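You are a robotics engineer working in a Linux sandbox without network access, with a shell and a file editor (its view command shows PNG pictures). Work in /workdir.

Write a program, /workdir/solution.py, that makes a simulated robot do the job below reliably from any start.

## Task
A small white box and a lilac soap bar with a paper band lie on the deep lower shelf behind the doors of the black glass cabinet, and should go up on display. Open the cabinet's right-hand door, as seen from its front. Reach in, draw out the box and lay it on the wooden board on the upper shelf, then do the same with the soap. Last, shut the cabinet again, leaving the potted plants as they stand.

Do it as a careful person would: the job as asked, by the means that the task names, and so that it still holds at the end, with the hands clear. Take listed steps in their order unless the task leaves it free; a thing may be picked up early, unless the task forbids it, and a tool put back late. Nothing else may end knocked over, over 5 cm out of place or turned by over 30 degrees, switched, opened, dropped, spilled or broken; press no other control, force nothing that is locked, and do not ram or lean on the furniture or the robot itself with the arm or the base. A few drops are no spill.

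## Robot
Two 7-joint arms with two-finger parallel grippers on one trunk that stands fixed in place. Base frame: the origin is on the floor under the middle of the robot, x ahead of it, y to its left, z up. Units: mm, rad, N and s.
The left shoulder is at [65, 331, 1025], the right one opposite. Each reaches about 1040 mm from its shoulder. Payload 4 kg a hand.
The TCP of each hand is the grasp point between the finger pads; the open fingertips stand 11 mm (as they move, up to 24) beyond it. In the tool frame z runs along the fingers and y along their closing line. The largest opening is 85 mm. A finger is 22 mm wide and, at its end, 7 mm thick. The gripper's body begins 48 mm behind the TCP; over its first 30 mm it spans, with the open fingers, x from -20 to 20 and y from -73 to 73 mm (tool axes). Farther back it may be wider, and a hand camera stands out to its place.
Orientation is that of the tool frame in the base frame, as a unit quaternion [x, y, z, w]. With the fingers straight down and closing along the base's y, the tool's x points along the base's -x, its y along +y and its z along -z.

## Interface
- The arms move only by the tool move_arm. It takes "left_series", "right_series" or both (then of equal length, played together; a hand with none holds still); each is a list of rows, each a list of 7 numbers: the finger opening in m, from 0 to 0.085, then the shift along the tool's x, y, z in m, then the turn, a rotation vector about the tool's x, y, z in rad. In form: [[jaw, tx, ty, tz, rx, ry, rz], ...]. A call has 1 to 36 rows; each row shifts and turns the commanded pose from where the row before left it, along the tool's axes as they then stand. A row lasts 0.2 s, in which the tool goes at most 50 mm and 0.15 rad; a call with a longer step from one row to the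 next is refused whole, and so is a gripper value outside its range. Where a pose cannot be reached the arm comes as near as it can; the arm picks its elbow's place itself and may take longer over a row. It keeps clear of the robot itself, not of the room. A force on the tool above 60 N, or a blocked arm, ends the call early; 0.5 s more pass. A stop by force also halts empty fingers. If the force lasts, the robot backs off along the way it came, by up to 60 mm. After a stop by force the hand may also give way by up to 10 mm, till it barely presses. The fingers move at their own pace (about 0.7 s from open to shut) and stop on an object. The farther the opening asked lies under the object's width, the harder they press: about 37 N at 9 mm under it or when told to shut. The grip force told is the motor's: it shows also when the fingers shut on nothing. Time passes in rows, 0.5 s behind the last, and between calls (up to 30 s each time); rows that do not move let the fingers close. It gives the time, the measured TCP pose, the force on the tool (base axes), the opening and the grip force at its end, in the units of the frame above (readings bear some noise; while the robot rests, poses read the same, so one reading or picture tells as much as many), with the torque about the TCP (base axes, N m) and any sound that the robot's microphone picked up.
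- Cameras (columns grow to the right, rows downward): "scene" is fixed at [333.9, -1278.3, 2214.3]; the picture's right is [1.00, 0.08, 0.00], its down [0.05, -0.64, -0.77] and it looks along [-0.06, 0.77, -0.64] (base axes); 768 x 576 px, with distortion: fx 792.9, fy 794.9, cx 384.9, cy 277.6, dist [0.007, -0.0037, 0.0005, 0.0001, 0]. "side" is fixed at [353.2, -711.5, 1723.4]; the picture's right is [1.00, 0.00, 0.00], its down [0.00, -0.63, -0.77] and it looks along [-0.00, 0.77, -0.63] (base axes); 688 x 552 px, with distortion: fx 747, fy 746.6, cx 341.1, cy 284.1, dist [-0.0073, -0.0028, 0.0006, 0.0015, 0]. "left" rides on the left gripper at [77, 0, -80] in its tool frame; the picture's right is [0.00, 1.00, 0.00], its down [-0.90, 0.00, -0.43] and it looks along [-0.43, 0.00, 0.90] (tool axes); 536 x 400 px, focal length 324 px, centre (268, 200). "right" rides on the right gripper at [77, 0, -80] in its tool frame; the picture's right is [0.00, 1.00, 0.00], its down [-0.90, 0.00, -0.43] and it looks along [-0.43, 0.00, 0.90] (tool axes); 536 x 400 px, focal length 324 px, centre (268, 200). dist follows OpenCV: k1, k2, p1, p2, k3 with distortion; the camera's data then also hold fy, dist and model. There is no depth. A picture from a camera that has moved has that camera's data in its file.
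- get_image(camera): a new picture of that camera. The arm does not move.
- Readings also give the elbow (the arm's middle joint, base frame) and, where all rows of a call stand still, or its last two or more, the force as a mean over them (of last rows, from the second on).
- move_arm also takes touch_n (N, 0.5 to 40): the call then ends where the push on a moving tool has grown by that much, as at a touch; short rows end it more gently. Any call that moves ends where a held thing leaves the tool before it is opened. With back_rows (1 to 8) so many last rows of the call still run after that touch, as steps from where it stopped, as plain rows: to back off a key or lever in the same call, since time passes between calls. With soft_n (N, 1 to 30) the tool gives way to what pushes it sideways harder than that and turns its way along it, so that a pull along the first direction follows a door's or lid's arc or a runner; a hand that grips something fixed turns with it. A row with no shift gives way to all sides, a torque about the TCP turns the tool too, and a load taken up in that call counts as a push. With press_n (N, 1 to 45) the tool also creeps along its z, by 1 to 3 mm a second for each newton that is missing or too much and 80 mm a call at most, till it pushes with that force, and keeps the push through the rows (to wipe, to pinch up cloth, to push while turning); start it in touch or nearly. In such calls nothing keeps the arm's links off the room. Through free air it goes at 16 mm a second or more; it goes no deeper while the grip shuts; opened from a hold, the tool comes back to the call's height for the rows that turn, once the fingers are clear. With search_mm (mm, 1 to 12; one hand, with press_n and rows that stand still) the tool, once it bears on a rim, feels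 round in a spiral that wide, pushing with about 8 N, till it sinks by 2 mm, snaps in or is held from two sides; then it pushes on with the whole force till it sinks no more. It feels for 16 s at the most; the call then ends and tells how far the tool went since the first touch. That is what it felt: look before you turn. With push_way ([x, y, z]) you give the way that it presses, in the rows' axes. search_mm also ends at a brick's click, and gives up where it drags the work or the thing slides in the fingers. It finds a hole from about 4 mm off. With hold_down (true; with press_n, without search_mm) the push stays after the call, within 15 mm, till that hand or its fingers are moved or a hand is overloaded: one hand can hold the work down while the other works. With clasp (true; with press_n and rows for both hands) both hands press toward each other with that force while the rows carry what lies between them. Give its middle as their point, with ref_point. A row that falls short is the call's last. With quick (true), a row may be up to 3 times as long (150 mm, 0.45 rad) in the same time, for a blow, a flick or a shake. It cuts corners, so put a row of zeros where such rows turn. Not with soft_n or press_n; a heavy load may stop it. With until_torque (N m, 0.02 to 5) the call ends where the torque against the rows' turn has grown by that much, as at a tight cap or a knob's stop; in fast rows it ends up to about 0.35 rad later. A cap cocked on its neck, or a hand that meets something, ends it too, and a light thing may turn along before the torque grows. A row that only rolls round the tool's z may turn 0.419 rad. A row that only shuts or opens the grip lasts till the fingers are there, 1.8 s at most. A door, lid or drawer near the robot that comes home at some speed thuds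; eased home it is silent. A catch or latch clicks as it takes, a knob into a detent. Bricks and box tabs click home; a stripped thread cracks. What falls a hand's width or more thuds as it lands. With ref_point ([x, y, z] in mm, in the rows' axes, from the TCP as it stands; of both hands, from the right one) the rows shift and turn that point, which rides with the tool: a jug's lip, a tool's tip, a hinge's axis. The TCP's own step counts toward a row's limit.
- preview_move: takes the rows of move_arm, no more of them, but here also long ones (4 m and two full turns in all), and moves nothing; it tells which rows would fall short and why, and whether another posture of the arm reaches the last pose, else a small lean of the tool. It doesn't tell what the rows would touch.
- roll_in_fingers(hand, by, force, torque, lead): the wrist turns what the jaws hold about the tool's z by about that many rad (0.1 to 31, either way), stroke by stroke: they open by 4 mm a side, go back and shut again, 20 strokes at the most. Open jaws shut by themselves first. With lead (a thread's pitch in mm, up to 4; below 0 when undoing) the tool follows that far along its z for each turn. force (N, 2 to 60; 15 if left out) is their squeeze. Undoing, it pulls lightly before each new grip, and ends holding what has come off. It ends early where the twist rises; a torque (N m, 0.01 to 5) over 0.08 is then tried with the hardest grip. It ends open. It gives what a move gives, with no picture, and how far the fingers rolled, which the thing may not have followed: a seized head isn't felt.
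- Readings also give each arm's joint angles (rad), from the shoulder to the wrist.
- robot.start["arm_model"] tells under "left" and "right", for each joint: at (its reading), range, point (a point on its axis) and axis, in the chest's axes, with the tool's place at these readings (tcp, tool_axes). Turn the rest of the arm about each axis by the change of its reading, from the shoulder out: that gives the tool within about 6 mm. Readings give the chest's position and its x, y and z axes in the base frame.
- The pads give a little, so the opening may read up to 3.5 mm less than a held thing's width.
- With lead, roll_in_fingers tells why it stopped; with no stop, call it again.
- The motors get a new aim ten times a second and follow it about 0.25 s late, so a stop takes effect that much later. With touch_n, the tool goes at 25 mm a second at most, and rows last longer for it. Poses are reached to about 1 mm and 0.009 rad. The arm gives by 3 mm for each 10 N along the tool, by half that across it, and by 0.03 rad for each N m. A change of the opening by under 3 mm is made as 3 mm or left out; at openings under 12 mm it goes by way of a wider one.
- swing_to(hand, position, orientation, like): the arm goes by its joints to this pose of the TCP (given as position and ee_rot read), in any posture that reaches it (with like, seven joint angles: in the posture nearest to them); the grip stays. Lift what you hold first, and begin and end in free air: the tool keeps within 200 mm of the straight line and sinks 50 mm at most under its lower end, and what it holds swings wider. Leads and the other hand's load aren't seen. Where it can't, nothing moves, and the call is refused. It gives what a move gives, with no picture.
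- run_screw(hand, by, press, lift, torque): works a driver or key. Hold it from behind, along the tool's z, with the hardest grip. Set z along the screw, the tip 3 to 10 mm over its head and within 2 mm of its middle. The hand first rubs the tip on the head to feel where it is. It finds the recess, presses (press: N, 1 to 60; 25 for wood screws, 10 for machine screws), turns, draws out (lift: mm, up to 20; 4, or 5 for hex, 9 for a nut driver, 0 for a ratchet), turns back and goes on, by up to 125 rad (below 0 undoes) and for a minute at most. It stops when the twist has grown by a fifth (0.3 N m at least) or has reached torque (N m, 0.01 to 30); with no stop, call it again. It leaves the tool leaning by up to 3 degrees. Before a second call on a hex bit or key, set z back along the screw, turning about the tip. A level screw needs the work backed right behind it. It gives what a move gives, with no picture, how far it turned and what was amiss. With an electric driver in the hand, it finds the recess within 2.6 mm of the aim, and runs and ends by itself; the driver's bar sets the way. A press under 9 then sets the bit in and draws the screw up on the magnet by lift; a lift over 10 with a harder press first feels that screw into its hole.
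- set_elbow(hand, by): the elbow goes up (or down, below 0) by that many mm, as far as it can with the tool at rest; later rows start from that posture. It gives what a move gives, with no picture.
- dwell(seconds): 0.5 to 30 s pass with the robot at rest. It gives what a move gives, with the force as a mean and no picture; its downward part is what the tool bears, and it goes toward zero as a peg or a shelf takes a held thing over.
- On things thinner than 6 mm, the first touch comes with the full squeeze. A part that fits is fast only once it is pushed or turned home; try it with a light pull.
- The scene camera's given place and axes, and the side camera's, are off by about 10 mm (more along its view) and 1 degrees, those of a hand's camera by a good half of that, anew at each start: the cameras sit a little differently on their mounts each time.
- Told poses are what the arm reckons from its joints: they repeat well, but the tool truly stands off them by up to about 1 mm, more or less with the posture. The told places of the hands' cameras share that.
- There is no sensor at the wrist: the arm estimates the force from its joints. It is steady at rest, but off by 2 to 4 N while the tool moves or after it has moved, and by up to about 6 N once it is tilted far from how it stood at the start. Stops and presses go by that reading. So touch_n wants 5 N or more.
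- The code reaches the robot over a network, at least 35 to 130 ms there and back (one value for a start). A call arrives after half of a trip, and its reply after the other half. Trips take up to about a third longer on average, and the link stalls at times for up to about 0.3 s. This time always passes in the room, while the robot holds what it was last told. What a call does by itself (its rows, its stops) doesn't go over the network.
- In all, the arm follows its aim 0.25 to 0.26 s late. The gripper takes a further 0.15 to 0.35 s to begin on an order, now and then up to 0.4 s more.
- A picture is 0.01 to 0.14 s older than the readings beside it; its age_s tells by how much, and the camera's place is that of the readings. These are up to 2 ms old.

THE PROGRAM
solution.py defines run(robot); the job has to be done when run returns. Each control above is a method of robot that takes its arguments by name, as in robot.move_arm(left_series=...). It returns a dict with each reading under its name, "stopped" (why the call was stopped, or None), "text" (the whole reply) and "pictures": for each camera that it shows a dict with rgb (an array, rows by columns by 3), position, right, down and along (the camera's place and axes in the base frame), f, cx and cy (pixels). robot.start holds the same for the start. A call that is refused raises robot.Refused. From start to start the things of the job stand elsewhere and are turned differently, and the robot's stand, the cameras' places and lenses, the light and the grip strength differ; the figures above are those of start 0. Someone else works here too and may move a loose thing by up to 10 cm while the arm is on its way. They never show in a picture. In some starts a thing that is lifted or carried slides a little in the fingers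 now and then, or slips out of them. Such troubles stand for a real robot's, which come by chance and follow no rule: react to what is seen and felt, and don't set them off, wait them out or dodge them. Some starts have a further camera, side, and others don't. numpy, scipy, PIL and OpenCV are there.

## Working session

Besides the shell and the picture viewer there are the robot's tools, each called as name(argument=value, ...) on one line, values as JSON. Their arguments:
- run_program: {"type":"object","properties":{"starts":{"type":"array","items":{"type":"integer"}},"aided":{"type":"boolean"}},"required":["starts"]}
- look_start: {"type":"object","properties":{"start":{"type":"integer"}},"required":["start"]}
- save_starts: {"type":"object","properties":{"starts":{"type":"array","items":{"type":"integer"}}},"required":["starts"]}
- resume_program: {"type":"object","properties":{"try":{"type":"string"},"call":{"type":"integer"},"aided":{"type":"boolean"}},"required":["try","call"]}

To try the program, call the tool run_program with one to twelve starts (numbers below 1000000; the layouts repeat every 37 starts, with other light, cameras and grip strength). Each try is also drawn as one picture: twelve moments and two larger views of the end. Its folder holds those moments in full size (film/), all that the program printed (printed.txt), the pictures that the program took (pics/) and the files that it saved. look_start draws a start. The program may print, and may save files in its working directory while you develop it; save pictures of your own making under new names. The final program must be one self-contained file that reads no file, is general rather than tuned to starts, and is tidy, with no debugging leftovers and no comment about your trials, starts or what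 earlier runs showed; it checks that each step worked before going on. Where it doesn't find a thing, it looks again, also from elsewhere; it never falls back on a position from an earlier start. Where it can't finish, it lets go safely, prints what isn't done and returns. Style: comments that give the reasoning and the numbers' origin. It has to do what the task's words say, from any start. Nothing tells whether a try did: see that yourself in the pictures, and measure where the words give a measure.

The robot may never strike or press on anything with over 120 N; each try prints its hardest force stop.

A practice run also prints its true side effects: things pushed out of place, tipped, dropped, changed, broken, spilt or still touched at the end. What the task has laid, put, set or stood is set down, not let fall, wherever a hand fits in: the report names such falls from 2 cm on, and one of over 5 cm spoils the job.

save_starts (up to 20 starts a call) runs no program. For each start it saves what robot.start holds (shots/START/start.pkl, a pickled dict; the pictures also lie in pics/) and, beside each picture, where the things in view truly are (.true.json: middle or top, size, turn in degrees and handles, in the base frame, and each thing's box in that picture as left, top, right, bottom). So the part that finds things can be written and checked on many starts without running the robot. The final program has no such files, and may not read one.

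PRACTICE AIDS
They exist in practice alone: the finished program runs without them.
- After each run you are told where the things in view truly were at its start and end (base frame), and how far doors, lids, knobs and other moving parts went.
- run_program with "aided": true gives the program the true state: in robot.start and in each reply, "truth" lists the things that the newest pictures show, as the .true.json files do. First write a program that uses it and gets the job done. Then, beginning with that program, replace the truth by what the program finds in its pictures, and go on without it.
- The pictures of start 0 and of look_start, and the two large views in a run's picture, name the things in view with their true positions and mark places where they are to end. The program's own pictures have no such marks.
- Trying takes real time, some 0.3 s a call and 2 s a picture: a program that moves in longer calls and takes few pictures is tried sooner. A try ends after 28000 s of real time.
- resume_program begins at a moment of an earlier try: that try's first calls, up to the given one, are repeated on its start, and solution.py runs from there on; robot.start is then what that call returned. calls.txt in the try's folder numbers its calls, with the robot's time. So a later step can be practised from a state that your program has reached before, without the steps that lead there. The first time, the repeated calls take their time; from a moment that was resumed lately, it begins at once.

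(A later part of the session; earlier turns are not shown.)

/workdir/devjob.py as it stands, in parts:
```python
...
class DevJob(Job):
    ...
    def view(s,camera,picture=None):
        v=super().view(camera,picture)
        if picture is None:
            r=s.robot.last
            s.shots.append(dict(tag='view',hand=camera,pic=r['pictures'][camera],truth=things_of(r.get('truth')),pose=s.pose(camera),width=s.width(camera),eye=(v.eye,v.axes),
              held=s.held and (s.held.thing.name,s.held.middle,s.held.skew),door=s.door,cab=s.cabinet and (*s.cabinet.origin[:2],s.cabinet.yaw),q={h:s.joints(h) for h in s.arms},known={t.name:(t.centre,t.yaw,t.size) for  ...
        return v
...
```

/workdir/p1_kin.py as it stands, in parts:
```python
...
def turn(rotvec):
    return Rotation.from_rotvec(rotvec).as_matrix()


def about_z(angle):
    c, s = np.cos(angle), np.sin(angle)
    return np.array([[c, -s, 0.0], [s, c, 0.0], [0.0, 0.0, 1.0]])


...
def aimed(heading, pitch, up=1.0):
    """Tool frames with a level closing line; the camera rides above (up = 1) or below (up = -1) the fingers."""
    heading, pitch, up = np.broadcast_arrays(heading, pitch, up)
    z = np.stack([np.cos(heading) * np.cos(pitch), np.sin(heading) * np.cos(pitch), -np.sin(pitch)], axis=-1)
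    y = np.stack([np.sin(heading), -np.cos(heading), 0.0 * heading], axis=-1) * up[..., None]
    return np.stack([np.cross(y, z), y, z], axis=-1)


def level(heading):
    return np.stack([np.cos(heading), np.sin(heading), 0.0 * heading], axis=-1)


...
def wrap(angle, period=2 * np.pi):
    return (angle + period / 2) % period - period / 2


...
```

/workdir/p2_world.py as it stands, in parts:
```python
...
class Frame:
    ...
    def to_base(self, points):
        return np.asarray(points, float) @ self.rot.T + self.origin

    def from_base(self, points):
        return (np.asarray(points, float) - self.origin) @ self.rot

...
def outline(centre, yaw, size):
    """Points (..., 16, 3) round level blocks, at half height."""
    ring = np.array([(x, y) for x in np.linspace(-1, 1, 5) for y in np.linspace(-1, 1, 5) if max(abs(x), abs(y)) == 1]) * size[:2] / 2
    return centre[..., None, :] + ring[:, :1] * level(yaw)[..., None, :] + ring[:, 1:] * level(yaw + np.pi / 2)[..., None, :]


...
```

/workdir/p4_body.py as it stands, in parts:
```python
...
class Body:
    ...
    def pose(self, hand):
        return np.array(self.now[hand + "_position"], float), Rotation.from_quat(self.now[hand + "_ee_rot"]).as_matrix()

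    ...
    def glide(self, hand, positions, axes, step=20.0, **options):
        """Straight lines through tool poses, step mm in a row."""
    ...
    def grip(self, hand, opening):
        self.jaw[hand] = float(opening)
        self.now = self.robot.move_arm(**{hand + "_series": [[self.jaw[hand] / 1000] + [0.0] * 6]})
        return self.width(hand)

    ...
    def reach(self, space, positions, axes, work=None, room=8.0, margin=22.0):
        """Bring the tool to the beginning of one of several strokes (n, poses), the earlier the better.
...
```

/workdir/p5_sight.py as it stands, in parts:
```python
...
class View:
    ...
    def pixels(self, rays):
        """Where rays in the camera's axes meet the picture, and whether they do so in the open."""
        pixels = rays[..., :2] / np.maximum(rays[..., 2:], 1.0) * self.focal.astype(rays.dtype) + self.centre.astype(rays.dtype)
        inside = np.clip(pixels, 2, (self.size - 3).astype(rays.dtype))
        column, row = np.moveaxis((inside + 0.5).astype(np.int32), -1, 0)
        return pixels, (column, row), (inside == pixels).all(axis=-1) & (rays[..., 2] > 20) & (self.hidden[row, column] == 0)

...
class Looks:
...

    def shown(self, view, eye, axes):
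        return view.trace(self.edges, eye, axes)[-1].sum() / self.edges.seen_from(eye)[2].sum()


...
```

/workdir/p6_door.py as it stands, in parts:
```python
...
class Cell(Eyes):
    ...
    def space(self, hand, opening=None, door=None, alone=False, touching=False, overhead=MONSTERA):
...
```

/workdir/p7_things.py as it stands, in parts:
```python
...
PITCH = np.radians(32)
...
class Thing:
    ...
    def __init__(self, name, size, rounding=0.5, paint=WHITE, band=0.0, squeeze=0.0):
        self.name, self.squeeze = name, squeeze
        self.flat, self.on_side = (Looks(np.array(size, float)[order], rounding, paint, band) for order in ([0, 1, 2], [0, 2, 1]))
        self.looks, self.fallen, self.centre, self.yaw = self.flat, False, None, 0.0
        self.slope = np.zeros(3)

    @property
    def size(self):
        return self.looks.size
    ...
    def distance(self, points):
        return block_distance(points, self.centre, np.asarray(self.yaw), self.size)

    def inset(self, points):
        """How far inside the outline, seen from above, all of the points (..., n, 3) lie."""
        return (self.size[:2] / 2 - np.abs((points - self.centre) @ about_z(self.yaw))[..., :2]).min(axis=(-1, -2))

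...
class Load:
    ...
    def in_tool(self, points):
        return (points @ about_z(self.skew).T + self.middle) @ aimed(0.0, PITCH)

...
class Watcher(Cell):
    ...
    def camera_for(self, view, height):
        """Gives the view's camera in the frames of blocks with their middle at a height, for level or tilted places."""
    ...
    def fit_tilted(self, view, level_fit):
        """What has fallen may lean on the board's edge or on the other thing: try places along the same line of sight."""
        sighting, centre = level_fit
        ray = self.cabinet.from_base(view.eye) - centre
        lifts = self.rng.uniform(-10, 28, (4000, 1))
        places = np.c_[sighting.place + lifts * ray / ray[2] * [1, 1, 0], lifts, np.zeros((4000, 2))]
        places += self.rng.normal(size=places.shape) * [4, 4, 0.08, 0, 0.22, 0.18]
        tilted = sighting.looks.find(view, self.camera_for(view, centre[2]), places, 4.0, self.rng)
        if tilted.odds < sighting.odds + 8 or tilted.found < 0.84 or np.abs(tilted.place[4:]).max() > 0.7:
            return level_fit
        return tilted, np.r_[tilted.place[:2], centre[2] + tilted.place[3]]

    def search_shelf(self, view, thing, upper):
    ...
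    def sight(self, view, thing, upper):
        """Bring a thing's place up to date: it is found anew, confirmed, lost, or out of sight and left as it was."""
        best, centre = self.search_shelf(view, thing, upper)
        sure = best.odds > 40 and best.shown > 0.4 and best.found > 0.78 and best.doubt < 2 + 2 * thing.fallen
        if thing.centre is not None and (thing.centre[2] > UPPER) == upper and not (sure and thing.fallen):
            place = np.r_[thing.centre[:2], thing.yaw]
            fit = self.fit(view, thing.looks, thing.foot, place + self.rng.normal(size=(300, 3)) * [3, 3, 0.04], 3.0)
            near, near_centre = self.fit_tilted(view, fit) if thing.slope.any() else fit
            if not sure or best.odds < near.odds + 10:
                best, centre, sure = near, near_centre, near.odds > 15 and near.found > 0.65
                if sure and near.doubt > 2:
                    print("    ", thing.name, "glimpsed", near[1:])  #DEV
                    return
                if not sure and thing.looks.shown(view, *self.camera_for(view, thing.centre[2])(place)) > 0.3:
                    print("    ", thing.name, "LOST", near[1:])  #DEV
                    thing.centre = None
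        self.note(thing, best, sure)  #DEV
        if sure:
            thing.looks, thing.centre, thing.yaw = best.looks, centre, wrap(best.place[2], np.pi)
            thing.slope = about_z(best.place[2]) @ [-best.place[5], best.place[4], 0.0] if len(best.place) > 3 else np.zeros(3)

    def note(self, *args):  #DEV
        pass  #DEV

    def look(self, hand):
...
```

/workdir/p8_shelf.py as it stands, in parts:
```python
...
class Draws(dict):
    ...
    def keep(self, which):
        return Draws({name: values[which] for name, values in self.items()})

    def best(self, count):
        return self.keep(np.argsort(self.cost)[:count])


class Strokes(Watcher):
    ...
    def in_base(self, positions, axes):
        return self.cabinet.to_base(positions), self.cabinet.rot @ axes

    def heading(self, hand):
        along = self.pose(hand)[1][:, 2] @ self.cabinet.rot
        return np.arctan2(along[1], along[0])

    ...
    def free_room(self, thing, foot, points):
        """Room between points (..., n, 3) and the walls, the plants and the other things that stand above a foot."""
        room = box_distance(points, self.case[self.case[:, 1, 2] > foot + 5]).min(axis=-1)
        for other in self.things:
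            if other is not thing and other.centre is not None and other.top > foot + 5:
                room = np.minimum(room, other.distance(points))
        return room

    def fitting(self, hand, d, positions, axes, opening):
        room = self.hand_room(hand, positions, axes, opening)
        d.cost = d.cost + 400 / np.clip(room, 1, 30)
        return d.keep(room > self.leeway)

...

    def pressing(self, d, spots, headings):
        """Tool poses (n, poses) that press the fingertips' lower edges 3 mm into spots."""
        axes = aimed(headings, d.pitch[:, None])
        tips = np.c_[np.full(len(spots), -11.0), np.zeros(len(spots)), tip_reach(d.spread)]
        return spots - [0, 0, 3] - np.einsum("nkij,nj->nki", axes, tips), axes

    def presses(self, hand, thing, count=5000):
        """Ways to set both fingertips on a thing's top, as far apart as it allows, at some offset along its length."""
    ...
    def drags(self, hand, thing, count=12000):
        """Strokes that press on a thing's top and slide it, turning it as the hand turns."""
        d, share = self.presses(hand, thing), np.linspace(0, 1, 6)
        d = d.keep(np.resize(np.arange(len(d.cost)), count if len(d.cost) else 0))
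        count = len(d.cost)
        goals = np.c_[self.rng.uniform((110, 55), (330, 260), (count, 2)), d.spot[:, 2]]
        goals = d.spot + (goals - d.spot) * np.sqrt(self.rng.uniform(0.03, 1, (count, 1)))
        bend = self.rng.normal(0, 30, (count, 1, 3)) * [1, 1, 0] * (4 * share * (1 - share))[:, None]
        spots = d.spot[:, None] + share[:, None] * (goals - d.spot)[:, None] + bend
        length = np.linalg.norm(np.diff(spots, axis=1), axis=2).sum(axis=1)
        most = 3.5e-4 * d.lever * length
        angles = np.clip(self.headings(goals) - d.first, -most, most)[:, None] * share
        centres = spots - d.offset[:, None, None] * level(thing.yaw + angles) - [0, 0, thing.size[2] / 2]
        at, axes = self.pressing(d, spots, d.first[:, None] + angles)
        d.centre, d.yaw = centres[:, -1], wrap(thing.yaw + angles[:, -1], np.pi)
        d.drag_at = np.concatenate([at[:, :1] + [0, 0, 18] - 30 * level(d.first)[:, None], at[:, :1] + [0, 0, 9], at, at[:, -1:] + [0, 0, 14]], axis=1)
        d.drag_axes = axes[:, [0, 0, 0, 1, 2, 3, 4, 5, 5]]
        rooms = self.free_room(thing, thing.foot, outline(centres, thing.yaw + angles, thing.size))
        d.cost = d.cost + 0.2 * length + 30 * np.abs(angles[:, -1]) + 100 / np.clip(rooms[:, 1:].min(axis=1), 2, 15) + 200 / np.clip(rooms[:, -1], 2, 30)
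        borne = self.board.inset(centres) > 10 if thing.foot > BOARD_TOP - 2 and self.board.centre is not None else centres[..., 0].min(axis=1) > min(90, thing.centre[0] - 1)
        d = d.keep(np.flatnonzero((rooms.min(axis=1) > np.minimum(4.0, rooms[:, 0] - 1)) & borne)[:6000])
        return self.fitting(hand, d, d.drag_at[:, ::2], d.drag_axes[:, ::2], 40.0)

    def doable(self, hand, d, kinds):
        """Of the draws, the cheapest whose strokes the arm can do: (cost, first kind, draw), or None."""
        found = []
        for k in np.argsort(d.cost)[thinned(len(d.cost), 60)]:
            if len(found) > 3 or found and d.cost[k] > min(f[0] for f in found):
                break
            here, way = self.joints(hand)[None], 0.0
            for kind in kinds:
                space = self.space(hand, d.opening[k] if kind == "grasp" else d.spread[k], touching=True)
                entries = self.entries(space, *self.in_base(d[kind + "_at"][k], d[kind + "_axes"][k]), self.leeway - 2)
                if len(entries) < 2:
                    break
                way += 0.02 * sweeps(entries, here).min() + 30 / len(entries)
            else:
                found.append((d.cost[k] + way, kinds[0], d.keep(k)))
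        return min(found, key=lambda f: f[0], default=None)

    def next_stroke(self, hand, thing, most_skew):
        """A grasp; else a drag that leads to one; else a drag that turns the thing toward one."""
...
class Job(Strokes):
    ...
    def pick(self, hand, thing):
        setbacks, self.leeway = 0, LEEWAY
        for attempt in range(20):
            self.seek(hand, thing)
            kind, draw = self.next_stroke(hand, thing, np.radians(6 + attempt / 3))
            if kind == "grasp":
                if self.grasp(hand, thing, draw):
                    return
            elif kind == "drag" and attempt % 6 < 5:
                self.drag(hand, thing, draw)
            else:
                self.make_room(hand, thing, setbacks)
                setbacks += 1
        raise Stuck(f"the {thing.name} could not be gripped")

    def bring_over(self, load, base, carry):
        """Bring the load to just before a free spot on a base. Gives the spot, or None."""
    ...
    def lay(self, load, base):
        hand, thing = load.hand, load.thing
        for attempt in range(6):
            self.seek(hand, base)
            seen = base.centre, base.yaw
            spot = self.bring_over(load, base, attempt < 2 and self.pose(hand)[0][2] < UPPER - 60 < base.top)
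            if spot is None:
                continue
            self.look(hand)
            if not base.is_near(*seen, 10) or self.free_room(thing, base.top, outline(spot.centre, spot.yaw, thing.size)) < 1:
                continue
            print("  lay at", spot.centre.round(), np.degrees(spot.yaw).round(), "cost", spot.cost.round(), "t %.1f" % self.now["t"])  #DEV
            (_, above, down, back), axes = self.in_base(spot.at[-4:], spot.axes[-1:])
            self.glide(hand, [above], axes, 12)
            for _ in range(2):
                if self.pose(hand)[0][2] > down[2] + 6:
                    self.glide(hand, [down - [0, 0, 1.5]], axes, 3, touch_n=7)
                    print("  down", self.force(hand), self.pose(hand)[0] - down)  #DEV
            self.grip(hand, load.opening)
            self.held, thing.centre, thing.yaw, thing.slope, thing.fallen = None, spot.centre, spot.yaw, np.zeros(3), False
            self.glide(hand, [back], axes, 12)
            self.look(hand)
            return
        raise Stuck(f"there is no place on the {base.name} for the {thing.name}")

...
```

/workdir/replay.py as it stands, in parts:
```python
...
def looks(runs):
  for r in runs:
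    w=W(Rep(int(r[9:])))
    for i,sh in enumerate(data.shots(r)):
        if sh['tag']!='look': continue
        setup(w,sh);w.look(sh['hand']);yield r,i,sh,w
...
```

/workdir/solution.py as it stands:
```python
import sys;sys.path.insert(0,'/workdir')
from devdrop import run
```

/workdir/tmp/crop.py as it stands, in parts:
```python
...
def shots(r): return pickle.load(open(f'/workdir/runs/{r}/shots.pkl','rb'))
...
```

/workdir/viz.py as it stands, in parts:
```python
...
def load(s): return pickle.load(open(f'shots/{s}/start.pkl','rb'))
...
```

View /workdir/tmp/s.png

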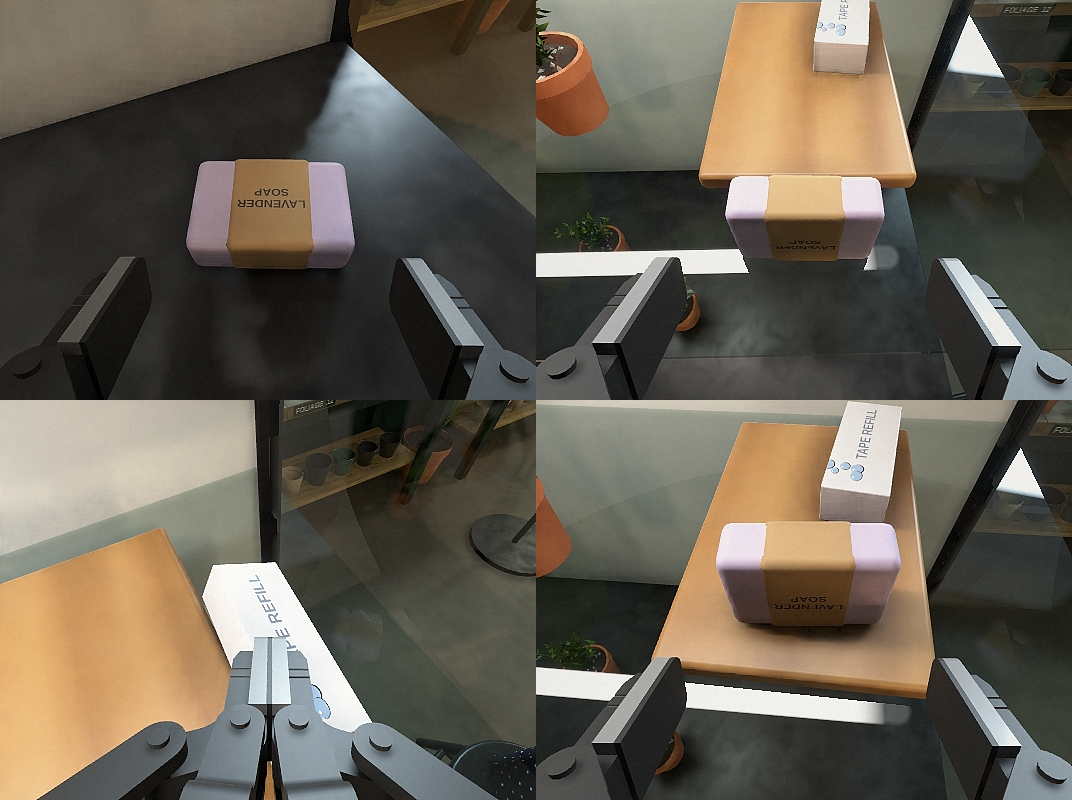

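```bash
cd /workdir; mkdir -p old/ctx5; cp p?_*.py devjob.py devdrop.py old/ctx5/
python - <<'E'
import re
def sub(f,a,b,n=1):
    s=open(f).read();assert s.count(a)>=1,(f,a);open(f,'w').write(s.replace(a,b,n))
sub('p5_sight.py','''    def shown(self, view, eye, axes):
''','''    def print_side(self, view, eye, axes):
        """For a block on its side: whether its printed face looks along (1) or against (-1) its y; 0 where neither face shows."""
        side = np.sign(eye[1])
        spots = np.array([(x, side, z) for x in np.linspace(-0.36, 0.36, 15) for z in np.linspace(-0.5, 0.5, 15)]) * self.size / 2
        _, (column, row), shows = view.pixels((spots - eye) @ axes)
        if shows.mean() < 0.6 or abs(eye[1]) - self.size[1] / 2 < 0.2 * np.linalg.norm(eye):
            return 0.0
        contrast = np.percentile(np.hypot(*view.slopes)[row, column, 0][shows], 85)
        print("     contrast %.3f faint %.3f" % (contrast, view.faint))  #DEV
        return side if contrast > 0.03 else -side

    def shown(self, view, eye, axes):
''')
sub('p7_things.py','''        self.slope = np.zeros(3)

    @property
    def size(self):''','''        self.slope, self.printed = np.zeros(3), np.zeros(3)

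    @property
    def tipped(self):
        return self.looks is self.on_side

    @property
    def size(self):''')
sub('p7_things.py','''if len(best.place) > 3 else np.zeros(3)
''','''if len(best.place) > 3 else np.zeros(3)
            side = thing.tipped and best.looks.print_side(view, *self.camera_for(view, centre[2])(best.place[:3]))
            if side or not thing.tipped:
                thing.printed = side * level(best.place[2] + np.pi / 2)
''')
sub('p8_shelf.py','''    def doable(self, hand, d, kinds):''','''    def topples(self, hand, thing):
        """Strokes that press on a thing on its side, 9 mm from one long edge, and rock it over by 0.75 rad, so that it falls print up."""
        d, (_, thick, height), angles = self.presses(hand, thing), thing.size, np.linspace(0, 0.75, 6)[:, None]
        across = level(np.asarray(thing.yaw + np.pi / 2)) * self.rng.choice([-1, 1], (len(d.cost), 1))
        spots = d.spot[:, None] + across[:, None] * (thick / 2 - 9 * np.cos(angles) + height * np.sin(angles))
        spots[..., 2:] += 9 * np.sin(angles) + height * (np.cos(angles) - 1)
        d.spread, d.yaw, d.centre = 0 * d.spread, np.full(len(d.cost), thing.yaw), thing.centre + across * (thick + height) / 2
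        self.drag_through(d, spots, d.first[:, None] + 0 * angles.T)
        room = self.free_room(thing, thing.foot, outline(d.centre, d.yaw, thing.flat.size))
        d = d.keep((room > 4) & (d.centre[:, 0] > 85) & (across @ thing.printed < 0.5))
        return self.fitting(hand, d, d.drag_at[:, ::2], d.drag_axes[:, ::2], 40.0)

    def doable(self, hand, d, kinds):''')
sub('p8_shelf.py','''    def pressing(self, d, spots, headings):''','''    def drag_through(self, d, spots, headings):
        """Make the draws into strokes: two poses to come down, six that press, one to lift off."""
        at, axes = self.pressing(d, spots, headings)
        d.drag_at = np.concatenate([at[:, :1] + [0, 0, 18] - 30 * level(d.first)[:, None], at[:, :1] + [0, 0, 9], at, at[:, -1:] + [0, 0, 14]], axis=1)
        d.drag_axes = axes[:, [0, 0, 0, 1, 2, 3, 4, 5, 5]]

    def pressing(self, d, spots, headings):''')
sub('p8_shelf.py','''        at, axes = self.pressing(d, spots, d.first[:, None] + angles)
        d.centre, d.yaw = centres[:, -1], wrap(thing.yaw + angles[:, -1], np.pi)
        d.drag_at = np.concatenate([at[:, :1] + [0, 0, 18] - 30 * level(d.first)[:, None], at[:, :1] + [0, 0, 9], at, at[:, -1:] + [0, 0, 14]], axis=1)
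        d.drag_axes = axes[:, [0, 0, 0, 1, 2, 3, 4, 5, 5]]
''','''        d.centre, d.yaw = centres[:, -1], wrap(thing.yaw + angles[:, -1], np.pi)
        self.drag_through(d, spots, d.first[:, None] + angles)
''')
sub('p8_shelf.py','''            kind, draw = self.next_stroke(hand, thing, np.radians(6 + attempt / 3))
''','''            topple = thing.tipped and attempt < 5 and self.doable(hand, self.topples(hand, thing), ["drag"])
            kind, draw = topple[1:] if topple else self.next_stroke(hand, thing, np.radians(6 + attempt / 3))
''')
sub('p8_shelf.py','''            self.held, thing.centre, thing.yaw, thing.slope, thing.fallen = None, spot.centre, spot.yaw, np.zeros(3), False
''','''            thing.printed = about_z(wrap(spot.yaw - thing.yaw, np.pi)) @ thing.printed
            self.held, thing.centre, thing.yaw, thing.slope, thing.fallen = None, spot.centre, spot.yaw, np.zeros(3), thing.tipped
''')
E
cat > devtip.py <<'E'
"""Practice only: rolls each thing onto its side once and lets it go, to try the recovery."""
import devjob
from devjob import *
class TipJob(DevJob):
    def lay(s,load,base):
        th=load.thing;s.done=getattr(s,'done',set())
        if th.name in s.done: return super().lay(load,base)
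        s.done.add(th.name);rng=np.random.default_rng(int(abs(s.cabinet.origin[0])*100)+len(s.done))
        hand=load.hand;sp=s.space(hand);P=[];A=[]
        other=s.soap if th is s.box else s.box
        for i in range(300):
            h=rng.uniform(-.8,.5);c=np.array([rng.uniform(130,260),rng.uniform(100,220),LOWER+rng.uniform(40,60)])
            if other.centre is not None and other.distance(c[None])<60: continue
            ax=level(np.asarray(h+load.skew));R=turn(ax*rng.choice([-1,1])*rng.uniform(1.0,1.25))@aimed(h,PITCH)
            P.append(c-R@load.in_tool(np.zeros(3)));A.append(R)
        P,A=s.in_base(np.array(P),np.array(A));k=s.reach(sp,P[:,None],A[:,None])
        print('DROP TEST',th.name,k)
        if k is None: return super().lay(load,base)
        s.grip(hand,85);raise Dropped
def run(robot): devjob.run(robot,TipJob)
E
printf "import sys;sys.path.insert(0,'/workdir')\nfrom devtip import run\n" > solution.py; OMP_NUM_THREADS=1 python t_fake.py 2 | tail -2 | cut -c1-200; cat allfake.sh; cat t_fake.py | head -50
```

```text
2 ok sim 128 cpu 17 g~g~~ ['11/82 18s tilt 5', '10/62 15s tilt 1'] [-100. -101.   24.]
export OMP_NUM_THREADS=1
timeout 570 python3 t_fake.py $(seq 0 2 36) > tmp/fa.txt 2>&1 & timeout 570 python3 t_fake.py $(seq 1 2 36) > tmp/fb.txt 2>&1; wait; cat tmp/fa.txt tmp/fb.txt | sort -n | cut -c1-250
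import sys,fake,time,io,contextlib,traceback
ks=[int(k) for k in sys.argv[1:] if k!='-v'] or range(37)
for k in ks:
    r=fake.Fake(k);t=time.time();buf=io.StringIO();c=None
    try:
        with contextlib.redirect_stdout(sys.stdout if '-v' in sys.argv else buf): c=fake.run(r,fake.FakeJob)
        res=' / '.join(l[:40] for l in buf.getvalue().split('\n') if l.startswith(('Given','Not done'))) or 'ok'
    except Exception: res=' | '.join(l.strip() for l in traceback.format_exc().split('\n')[-5:] if l.strip(' ^~'))[-200:]
    o=buf.getvalue();open(f'tmp/fake{k}.txt','w').write(o)
    print(k,res,'sim %.0f'%r.now['t'],'cpu %.0f'%(time.time()-t),c and c.kinds,c and c.floor,c and (c.cabinet.from_base(c.pose('right')[0])-fake.HANDLE).round(),flush=True)
```

```bash
cd /workdir; python - <<'E'
def sub(f,a,b,n=1):
    s=open(f).read();assert s.count(a)>=1,(f,a);open(f,'w').write(s.replace(a,b,n))
sub('p8_shelf.py','''            thing.printed = about_z(wrap(spot.yaw - thing.yaw, np.pi)) @ thing.printed
            self.held, thing.centre, thing.yaw, thing.slope, thing.fallen = None, spot.centre, spot.yaw, np.zeros(3), thing.tipped
''','''            self.held, thing.centre, thing.yaw, thing.fallen = None, spot.centre, spot.yaw, thing.tipped
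            thing.slope = thing.printed = np.zeros(3)
''')
E
```

```text
(no output)
```

run_program(starts=[0,5,7,15], aided=true)

```text
start 0: the program ran to its end; ended at 286 s after 113 calls; force stops 0; side effects: none; picture: runs/027_start0/film.png
truly, at the start (base frame, mm): glass plant cabinet near door middle [479.0, 2.0, 1047.0], turned to 0.0 degrees (shut 0.0, open 105.0); tape refill box middle [740.0, 34.0, 756.0], turned 128.0 degrees; serving board middle [732.0, -39.0, 1056.0], turned 128.0 degrees; lavender soap middle [754.0, -78.0, 756.0], turned 87.0 degrees; glass plant cabinet far door middle [479.0, 338.0, 1047.0], turned to 0.0 degrees (shut 0.0, open 105.0); tiny pilea middle [585.0, 306.0, 1100.0], turned -45.0 degrees; tiny fern middle [611.0, 426.0, 1107.0], turned 160.0 degrees; tiny fern middle [680.0, 180.0, 1105.0], turned -43.0 degrees
truly, at the end (base frame, mm): glass plant cabinet near door middle [479.0, 2.0, 1047.0], turned to -0.0 degrees (shut 0.0, open 105.0); tape refill box middle [751.0, -74.0, 1076.0], turned 167.0 degrees; serving board middle [732.0, -39.0, 1056.0], turned 128.0 degrees; lavender soap middle [683.0, -6.0, 1076.0], turned 72.0 degrees; glass plant cabinet far door middle [479.0, 338.0, 1047.0], turned to 0.0 degrees (shut 0.0, open 105.0); tiny fern middle [680.0, 180.0, 1105.0], turned -43.0 degrees; tiny pothos middle [604.0, 179.0, 795.0], turned 51.0 degrees
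truly, parts that move: glass plant cabinet near door turns from 0 (shut) to 105 (open) degrees: 0 at the start, 0 to 90.3 on the way, -0 at the end; glass plant cabinet far door turns from 0 (shut) to 105 (open) degrees: 0 at the start, 0 to 0 on the way, 0 at the end
DROP TEST box 4
DROPPED at [208.8 210.9 803.7] None None
DROP TEST soap None
Done: box and soap lie on the board, and the door is shut.

start 5: the program ran to its end; ended at 284 s after 115 calls; force stops 0; side effects: none; picture: runs/027_start5/film.png
truly, at the start (base frame, mm): glass plant cabinet near door middle [529.0, -48.0, 1047.0], turned to 0.0 degrees (shut 0.0, open 105.0); tape refill box middle [784.0, 19.0, 756.0], turned -50.0 degrees; serving board middle [739.0, -56.0, 1056.0], turned -146.0 degrees; lavender soap middle [785.0, -100.0, 756.0], turned 73.0 degrees; glass plant cabinet far door middle [529.0, 288.0, 1047.0], turned to 0.0 degrees (shut 0.0, open 105.0); tiny pilea middle [657.0, 256.0, 1100.0], turned -45.0 degrees; tiny fern middle [683.0, 376.0, 1107.0], turned 160.0 degrees
truly, at the end (base frame, mm): glass plant cabinet near door middle [529.0, -48.0, 1047.0], turned to -0.0 degrees (shut 0.0, open 105.0); tape refill box middle [778.0, -32.0, 1076.0], turned -14.0 degrees; serving board middle [739.0, -56.0, 1056.0], turned -146.0 degrees; lavender soap middle [696.0, -94.0, 1076.0], turned 89.0 degrees; glass plant cabinet far door middle [529.0, 288.0, 1047.0], turned to 0.0 degrees (shut 0.0, open 105.0); tiny pilea middle [657.0, 256.0, 1100.0], turned -45.0 degrees; tiny fern middle [752.0, 130.0, 1105.0], turned -43.0 degrees; tiny pothos middle [675.0, 129.0, 795.0], turned 51.0 degrees; tiny fern middle [683.0, 376.0, 1107.0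], turned 160.0 degrees
truly, parts that move: glass plant cabinet near door turns from 0 (shut) to 105 (open) degrees: 0 at the start, 0 to 90 on the way, -0 at the end; glass plant cabinet far door turns from 0 (shut) to 105 (open) degrees: 0 at the start, 0 to 0 on the way, 0 at the end
DROP TEST box 5
DROPPED at [144.  190.6 802.5] None None
DROP TEST soap None
Done: box and soap lie on the board, and the door is shut.

start 7: the program ran to its end; ended at 343 s after 152 calls; force stops 0; side effects: none; picture: runs/027_start7/film.png
truly, at the start (base frame, mm): glass plant cabinet near door middle [549.0, 128.0, 1047.0], turned to 0.0 degrees (shut 0.0, open 105.0); tape refill box middle [702.0, 367.0, 756.0], turned 23.0 degrees; serving board middle [727.0, 157.0, 1056.0], turned 47.0 degrees; lavender soap middle [769.0, 300.0, 756.0], turned 70.0 degrees; glass plant cabinet far door middle [312.0, 365.0, 1047.0], turned to 0.0 degrees (shut 0.0, open 105.0); tiny pilea middle [396.0, 404.0, 1100.0], turned 0.0 degrees; tiny fern middle [553.0, 382.0, 1105.0], turned 2.0 degrees; tiny fern middle [329.0, 508.0, 1107.0], turned -155.0 degrees
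truly, at the end (base frame, mm): glass plant cabinet near door middle [549.0, 128.0, 1047.0], turned to -0.0 degrees (shut 0.0, open 105.0); tape refill box middle [752.0, 206.0, 1076.0], turned 5.0 degrees; serving board middle [727.0, 157.0, 1056.0], turned 47.0 degrees; lavender soap middle [689.0, 129.0, 1076.0], turned 10.0 degrees; glass plant cabinet far door middle [312.0, 365.0, 1047.0], turned to 0.0 degrees (shut 0.0, open 105.0); tiny pilea middle [396.0, 404.0, 1100.0], turned 0.0 degrees; tiny fern middle [553.0, 382.0, 1105.0], turned 2.0 degrees; tiny pothos middle [499.0, 328.0, 795.0], turned 96.0 degrees
truly, parts that move: glass plant cabinet near door turns from 0 (shut) to 105 (open) degrees: 0 at the start, 0 to 90.5 on the way, -0 at the end; glass plant cabinet far door turns from 0 (shut) to 105 (open) degrees: 0 at the start, 0 to 0 on the way, 0 at the end
DROP TEST box 46
DROPPED at [144.8 130.4 804.6] None None
DROP TEST soap 9
DROPPED at [180.8 191.3 808.1] None None
Done: box and soap lie on the board, and the door is shut.

start 15: the program ran to its end; ended at 338 s after 134 calls; force stops 0; side effects: none; picture: runs/027_start15/film.png
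truly, at the start (base frame, mm): glass plant cabinet near door middle [579.0, -98.0, 1047.0], turned to 0.0 degrees (shut 0.0, open 105.0); tape refill box middle [790.0, -53.0, 756.0], turned 1.0 degrees; serving board middle [800.0, -111.0, 1056.0], turned 152.0 degrees; lavender soap middle [800.0, -124.0, 756.0], turned 18.0 degrees; glass plant cabinet far door middle [579.0, 238.0, 1047.0], turned to 0.0 degrees (shut 0.0, open 105.0); tiny pilea middle [663.0, 206.0, 1100.0], turned -45.0 degrees; tiny fern middle [758.0, 80.0, 1105.0], turned -43.0 degrees; tiny fern middle [689.0, 326.0, 1107.0], turned 160.0 degrees
truly, at the end (base frame, mm): glass plant cabinet near door middle [579.0, -98.0, 1047.0], turned to -0.0 degrees (shut 0.0, open 105.0); tape refill box middle [849.0, -115.0, 1076.0], turned -3.0 degrees; serving board middle [800.0, -111.0, 1056.0], turned 152.0 degrees; lavender soap middle [742.0, -107.0, 1076.0], turned -22.0 degrees; glass plant cabinet far door middle [579.0, 238.0, 1047.0], turned to 0.0 degrees (shut 0.0, open 105.0); tiny pilea middle [663.0, 206.0, 1100.0], turned -45.0 degrees; tiny fern middle [689.0, 326.0, 1107.0], turned 160.0 degrees; tiny fern middle [758.0, 80.0, 1105.0], turned -43.0 degrees; tiny pothos middle [682.0, 79.0, 795.0], turned 51.0 degrees; tiny succulent middle [704.0, 327.0, 778.0], turned 7.0 degrees
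truly, parts that move: glass plant cabinet near door turns from 0 (shut) to 105 (open) degrees: 0 at the start, 0 to 100.2 on the way, -0 at the end; glass plant cabinet far door turns from 0 (shut) to 105 (open) degrees: 0 at the start, 0 to 0 on the way, 0 at the end
DROP TEST box 1
DROPPED at [140.6 196.  807.1] None None
DROP TEST soap 34
DROPPED at [181.  199.  800.1] None None
Done: box and soap lie on the board, and the door is shut.
```

```bash
cd /workdir; for s in 0 5 7 15; do echo == $s; sed -n '/DROP TEST/,$p' runs/027_start$s/dev.txt | grep -v '^door \|path \|elbow\|plans\|clamp\|bring\|down \|make way\|STOPPED\|pot ' | sed 's/board \[[^|]*| //; s/ err \[[^]]*\] *-\?[0-9]*//g' | grep -v '#[0-9]* board' | cut -c1-150 | awk '/laid|picked|DROP|SIDE|contrast|drag|LOST|seek/ || p {print} {p=/pressing/}' ; done
```

```text
== 0
DROP TEST box 4
DROPPED at [208.8 210.9 803.7] None None
  drag box [232. 229. 756.] -40 to [179. 186. 756.] -19 spread 27.0
    #8 box [174 186 756] -25 o62 f1.00 | soap [280  89 756] 87 o131 f0.98
picked box 178.7
laid box [ 277.1   91.6 1076. ] -13.298277178866082 203.0
picked soap 236.3
DROP TEST soap None
laid soap [ 209.3  160.6 1076. ] 71.76724157945311 252.5
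== 5
DROP TEST box 5
DROPPED at [144.  190.6 802.5] None None
  drag box [164. 207. 756.] -40 to [138. 180. 756.] -26 spread 25.0
    #8 box [131 180 756] -32 o60 f0.96 | soap [258 117 756] 72 o139 f0.97
picked box 152.4
laid box [ 253.8  184.  1076. ] -13.931604995003408 166.9
picked soap 218.2
DROP TEST soap None
laid soap [ 171.8  121.9 1076. ] 88.72978628655957 234.7
== 7
DROP TEST box 46
DROPPED at [144.8 130.4 804.6] None None
  drag box [169. 150. 756.] -42 to [154. 119. 756.] -37 spread 29.0
  drag box [176. 150. 747.] -43 to [169. 172. 747.] -31 spread 0.0
  drag box [168. 150. 756.] -42 to [162. 129. 756.] -33 spread 26.0
    #15 box [159 129 756] -35 o80 f0.94 | soap [281 134 756] 25 o155 f1.00
picked box 208.2
laid box [ 204.4   80.  1076. ] -39.82377786739242 223.4
  drag soap [281. 134. 756.] 25 to [265. 160. 756.] 8 spread 33.0
    #21 soap [264 160 756] 15 o93 f1.00
picked soap 256.6
DROP TEST soap 9
DROPPED at [180.8 191.3 808.1] None None
  seeking soap (90, 170, 860)
picked soap 278.9
laid soap [ 104.4   69.4 1076. ] -35.68745848381979 294.2
== 15
DROP TEST box 1
DROPPED at [140.6 196.  807.1] None None
  drag box [148. 229. 756.] -11 to [148. 201. 756.] 1 spread 23.0
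    #7 box [146 199 756] -3 o66 f1.00 | soap [227 144 756] 17 o138 f0.99
picked box 200.0
laid box [ 277.5  153.4 1076. ] -2.8828190692634488 216.1
picked soap 246.2
DROP TEST soap 34
DROPPED at [181.  199.  800.1] None None
  drag soap [191. 233. 756.] -6 to [217. 217. 756.] 5 spread 33.0
    #15 soap [210 213 756] -0 o97 f1.00
picked soap 278.8
laid soap [ 168.7  161.1 1076. ] -22.62517542025362 295.0
```

```bash
cd /workdir; python - <<'E'
import pickle,sys,cv2,numpy as np
sys.path.insert(0,'/workdir')
from p8_shelf import *
ims=[]
for s in (0,5,7,15):
    S=pickle.load(open(f'runs/027_start{s}/shots.pkl','rb'));ims.append([x for x in S if x['tag']=='look'][-1]['pic']['rgb'])
cv2.imwrite('tmp/s.png',np.vstack([np.hstack(ims[i:i+2]) for i in range(0,len(ims),2)])[...,::-1])
E
sed -n '/DROP TEST box/,/picked box/p' runs/027_start7/dev.txt | cut -c1-170 | grep -v path
```

```text
DROP TEST box 46
DROPPED at [144.8 130.4 804.6] None None
    #11 box [169 150 756] -42 o65 f1.00 err [-1.5  0.1  0. ] -0 | soap [280 134 756] 25 o121 f0.90 err [-3.2 -0.3  0. ] -0
  plans [None, 208]
  drag box [169. 150. 756.] -42 to [154. 119. 756.] -37 spread 29.0
    #12 box [176 150 747] -43 o82 f0.90 slope [6. 3.] err [ 6.  -0.5 -9.2] -1 | soap [281 134 756] 25 o149 f0.99 err [-2.5 -0.5  0. ] -0
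  plans [None, None, 516]
  drag box [176. 150. 747.] -43 to [169. 172. 747.] -31 spread 0.0
    #13 box [168 150 756] -42 o60 f1.00 err [-1.8  0.2  0. ] 0 | soap [281 134 756] 25 o148 f0.96 err [-2.7 -0.3  0. ] -0
  plans [None, 204]
  drag box [168. 150. 756.] -42 to [162. 129. 756.] -33 spread 26.0
    #14 box [170 150 756] -42 o89 f1.00 err [-0.5 -0.4  0. ] 0 | soap [281 134 756] 25 o157 f0.99 err [-2.2 -0.3  0. ] -0
   pressing [-0.2  1.1  3.2]
    #15 box [159 129 756] -35 o80 f0.94 err [-1.3  0.3  0. ] -0 | soap [281 134 756] 25 o155 f1.00 err [-2.6 -0.3  0. ] -0
  plans [57]
  grasp box [159. 129. 756.] -35 heading -33 skew -2 along -9 open 73 
    #16 box [160 129 754] -35 o103 f0.94 slope [-0.  2.] err [-0.5 -0.3 -1.7] -0 | soap [280 134 756] 25 o142 f0.94 err [-3.7 -0.4  0. ] -0
  clamp 36.3 39.2 15.3
picked box 208.2
```

View /workdir/tmp/s.png

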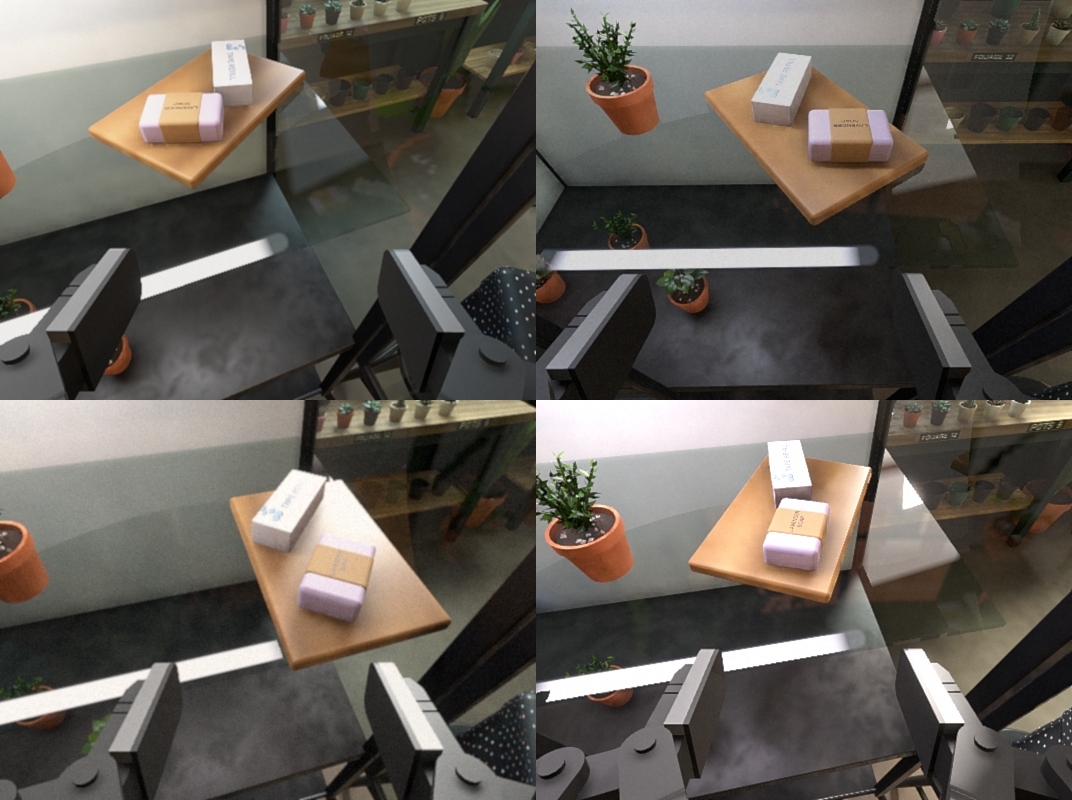

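```bash
cd /workdir; python - <<'E'
def sub(f,a,b,n=1):
    s=open(f).read();assert s.count(a)>=1,(f,a);open(f,'w').write(s.replace(a,b,n))
sub('p7_things.py','''        if tilted.odds < sighting.odds + 8 or tilted.found < 0.84 or np.abs(tilted.place[4:]).max() > 0.7:
            return level_fit
        return tilted, np.r_[tilted.place[:2], centre[2] + tilted.place[3]]
''','''        lift, tilt = tilted.place[3], np.abs(tilted.place[4:]).max()
        lowest = centre[2] + lift - np.abs(turn(np.r_[tilted.place[4:], 0.0])[2]) @ tilted.looks.size / 2
        possible = tilt < 0.7 and (tilt > 0.09 or abs(lift) > 8) and lowest > (UPPER if centre[2] > UPPER else LOWER) - 6
        if possible and tilted.odds > sighting.odds + 8 and tilted.found > 0.84:
            return tilted, np.r_[tilted.place[:2], centre[2] + lift]
        return level_fit
''')
E
cat tmp/tilt.py | head -30; OMP_NUM_THREADS=1 python tmp/tilt.py 026_start50 box 8 9 2>&1 | tail -5; OMP_NUM_THREADS=1 python tmp/tilt.py 027_start7 box 12 16 2>&1 | tail -5;  OMP_NUM_THREADS=1 python tmp/tilt.py 026_start50 soap 23 24 26 27 2>&1 | tail -9
cat > devdrop.py <<'E'
"""Practice only: lets the soap go once over the board's edge, to try the recovery."""
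import devjob
from devjob import *
class DropJob(DevJob):
    def lay(s,load,base):
        th=load.thing;s.done=getattr(s,'done',set())
        if th.name in s.done: return super().lay(load,base)
        s.done.add(th.name);rng=np.random.default_rng(int(abs(s.cabinet.origin[0])*100)+len(s.done))
        spot=s.bring_over(load,base,True);h=s.heading(load.hand)
        under=s.board;ax=level(np.asarray(h+load.skew))
        C=np.c_[rng.uniform(100,300,9000),rng.uniform(60,240,9000),np.full(9000,under.top+13+rng.uniform(22,45))]
        ins=under.inset(C[:,None]);ok=(ins<-3)&(ins>-12)
        if th is s.soap: ok&=s.box.distance(C[:,None])>65
        C=C[ok]
        if not len(C): return super().lay(load,base)
        par=np.abs(under.inset((C+20*ax)[:,None])-under.inset((C-20*ax)[:,None]))
        c=C[np.argmin(np.linalg.norm(C-spot.at[-4],axis=1)+rng.uniform(0,30,len(C))+10*par)]
        at=c-level(np.asarray(h))*load.middle[0]-[0,0,load.middle[2]];here=s.cabinet.from_base(s.pose(load.hand)[0]);R=s.aim[load.hand][1]
        z=max(here[2],at[2]+6)
        s.glide(load.hand,s.cabinet.to_base([np.r_[here[:2],z],np.r_[at[:2],z],at]),[R]*3,12)
        print('DROP TEST',th.name,c.round(),'on',under.name);s.grip(load.hand,85);raise Dropped
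def run(robot): devjob.run(robot,DropJob)
E
printf "import sys;sys.path.insert(0,'/workdir')\nfrom devdrop import run\n" > solution.py
```

```text
import sys;sys.path.insert(0,'/workdir')
import data,viz,fake,time
from p8_shelf import *
np.set_printoptions(suppress=True,linewidth=200,precision=1)
run,name=sys.argv[1:3];S=data.shots(run);j=Job(fake.Fake(int(run.split('start')[1])%37));j.note=lambda t,b,s:print('   odds %.0f found %.2f doubt %.1f shown %.2f'%(b.odds,b.found,b.doubt,b.shown),s,end=' ')
t=getattr(j,name);t.fallen=True
for i in map(int,sys.argv[3:]):
    sh=S[i];j.cabinet=Frame(*sh['cab']);v=View(sh['pic']);v.eye,v.axes=sh['eye'];at,A=sh['pose'];v.hide(finger_hulls(min(sh['width'],85))@A.T+at)
    j.board.centre,j.board.yaw,_=sh['after']['board'];t0=time.time();j.sight(v,t,v.eye[2]>UPPER+60)
    T=[x for x in sh['truth'] if name in x['name']]
    print(i,t.centre,'%.0f'%np.degrees(t.yaw),np.degrees(t.slope[:2]),'side'*(t.looks is t.on_side),T and t.centre is not None and (j.cabinet.to_base(t.centre)-T[0]['centre'])@j.cabinet.rot,'%.1fs'%(time.time()-t0))
   odds 73 found 1.00 doubt 0.6 shown 0.71 True 8 [ 244.6   74.8 1066.8] -5 [ 2.7 23.7]  [-0.6 -1.  -2.2] 0.8s
   odds 61 found 1.00 doubt 0.9 shown 0.60 True 9 [ 244.3   74.7 1066.9] -5 [ 2.6 23.6]  [-0.9 -1.2 -2.1] 1.0s
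   odds 70 found 0.92 doubt 0.2 shown 0.77 True 12 [169.2 149.6 756. ] -42 [0. 0.]  [-0.9 -0.5  0. ] 0.5s
   odds 82 found 0.90 doubt 0.2 shown 1.00 True 16 [159.  128.8 756. ] -35 [0. 0.]  [-1.2 -0.2  0. ] 0.5s
   odds 96 found 1.00 doubt 0.3 shown 1.00 True      contrast 0.099 faint 0.034
23 [ 109.5  170.4 1074. ] 88 [0. 0.] side [-2.7 -0.6  0. ] 0.9s
   odds 93 found 1.00 doubt 0.1 shown 1.00 True      contrast 0.111 faint 0.025
24 [ 111.   170.7 1074. ] 88 [0. 0.] side [-1.2 -0.3  0. ] 0.9s
   odds 59 found 0.85 doubt 0.1 shown 1.00 True      contrast 0.131 faint 0.025
26 [ 187.8  163.8 1088. ] -85 [0. 0.] side [-2.4 -0.1  0. ] 0.6s
   odds 83 found 0.95 doubt 0.4 shown 1.00 True      contrast 0.093 faint 0.035
27 [ 186.4  163.2 1088. ] -84 [0. 0.] side [-3.9 -0.7  0. ] 0.6s
```

```bash
cd /workdir; sed -i 's/return side if contrast > 0.03 else -side/return side if contrast > 1.2 * view.faint else -side/' p5_sight.py; grep -n "1.2 \* view.faint" p5_sight.py
```

```text
320:        return side if contrast > 1.2 * view.faint else -side
```

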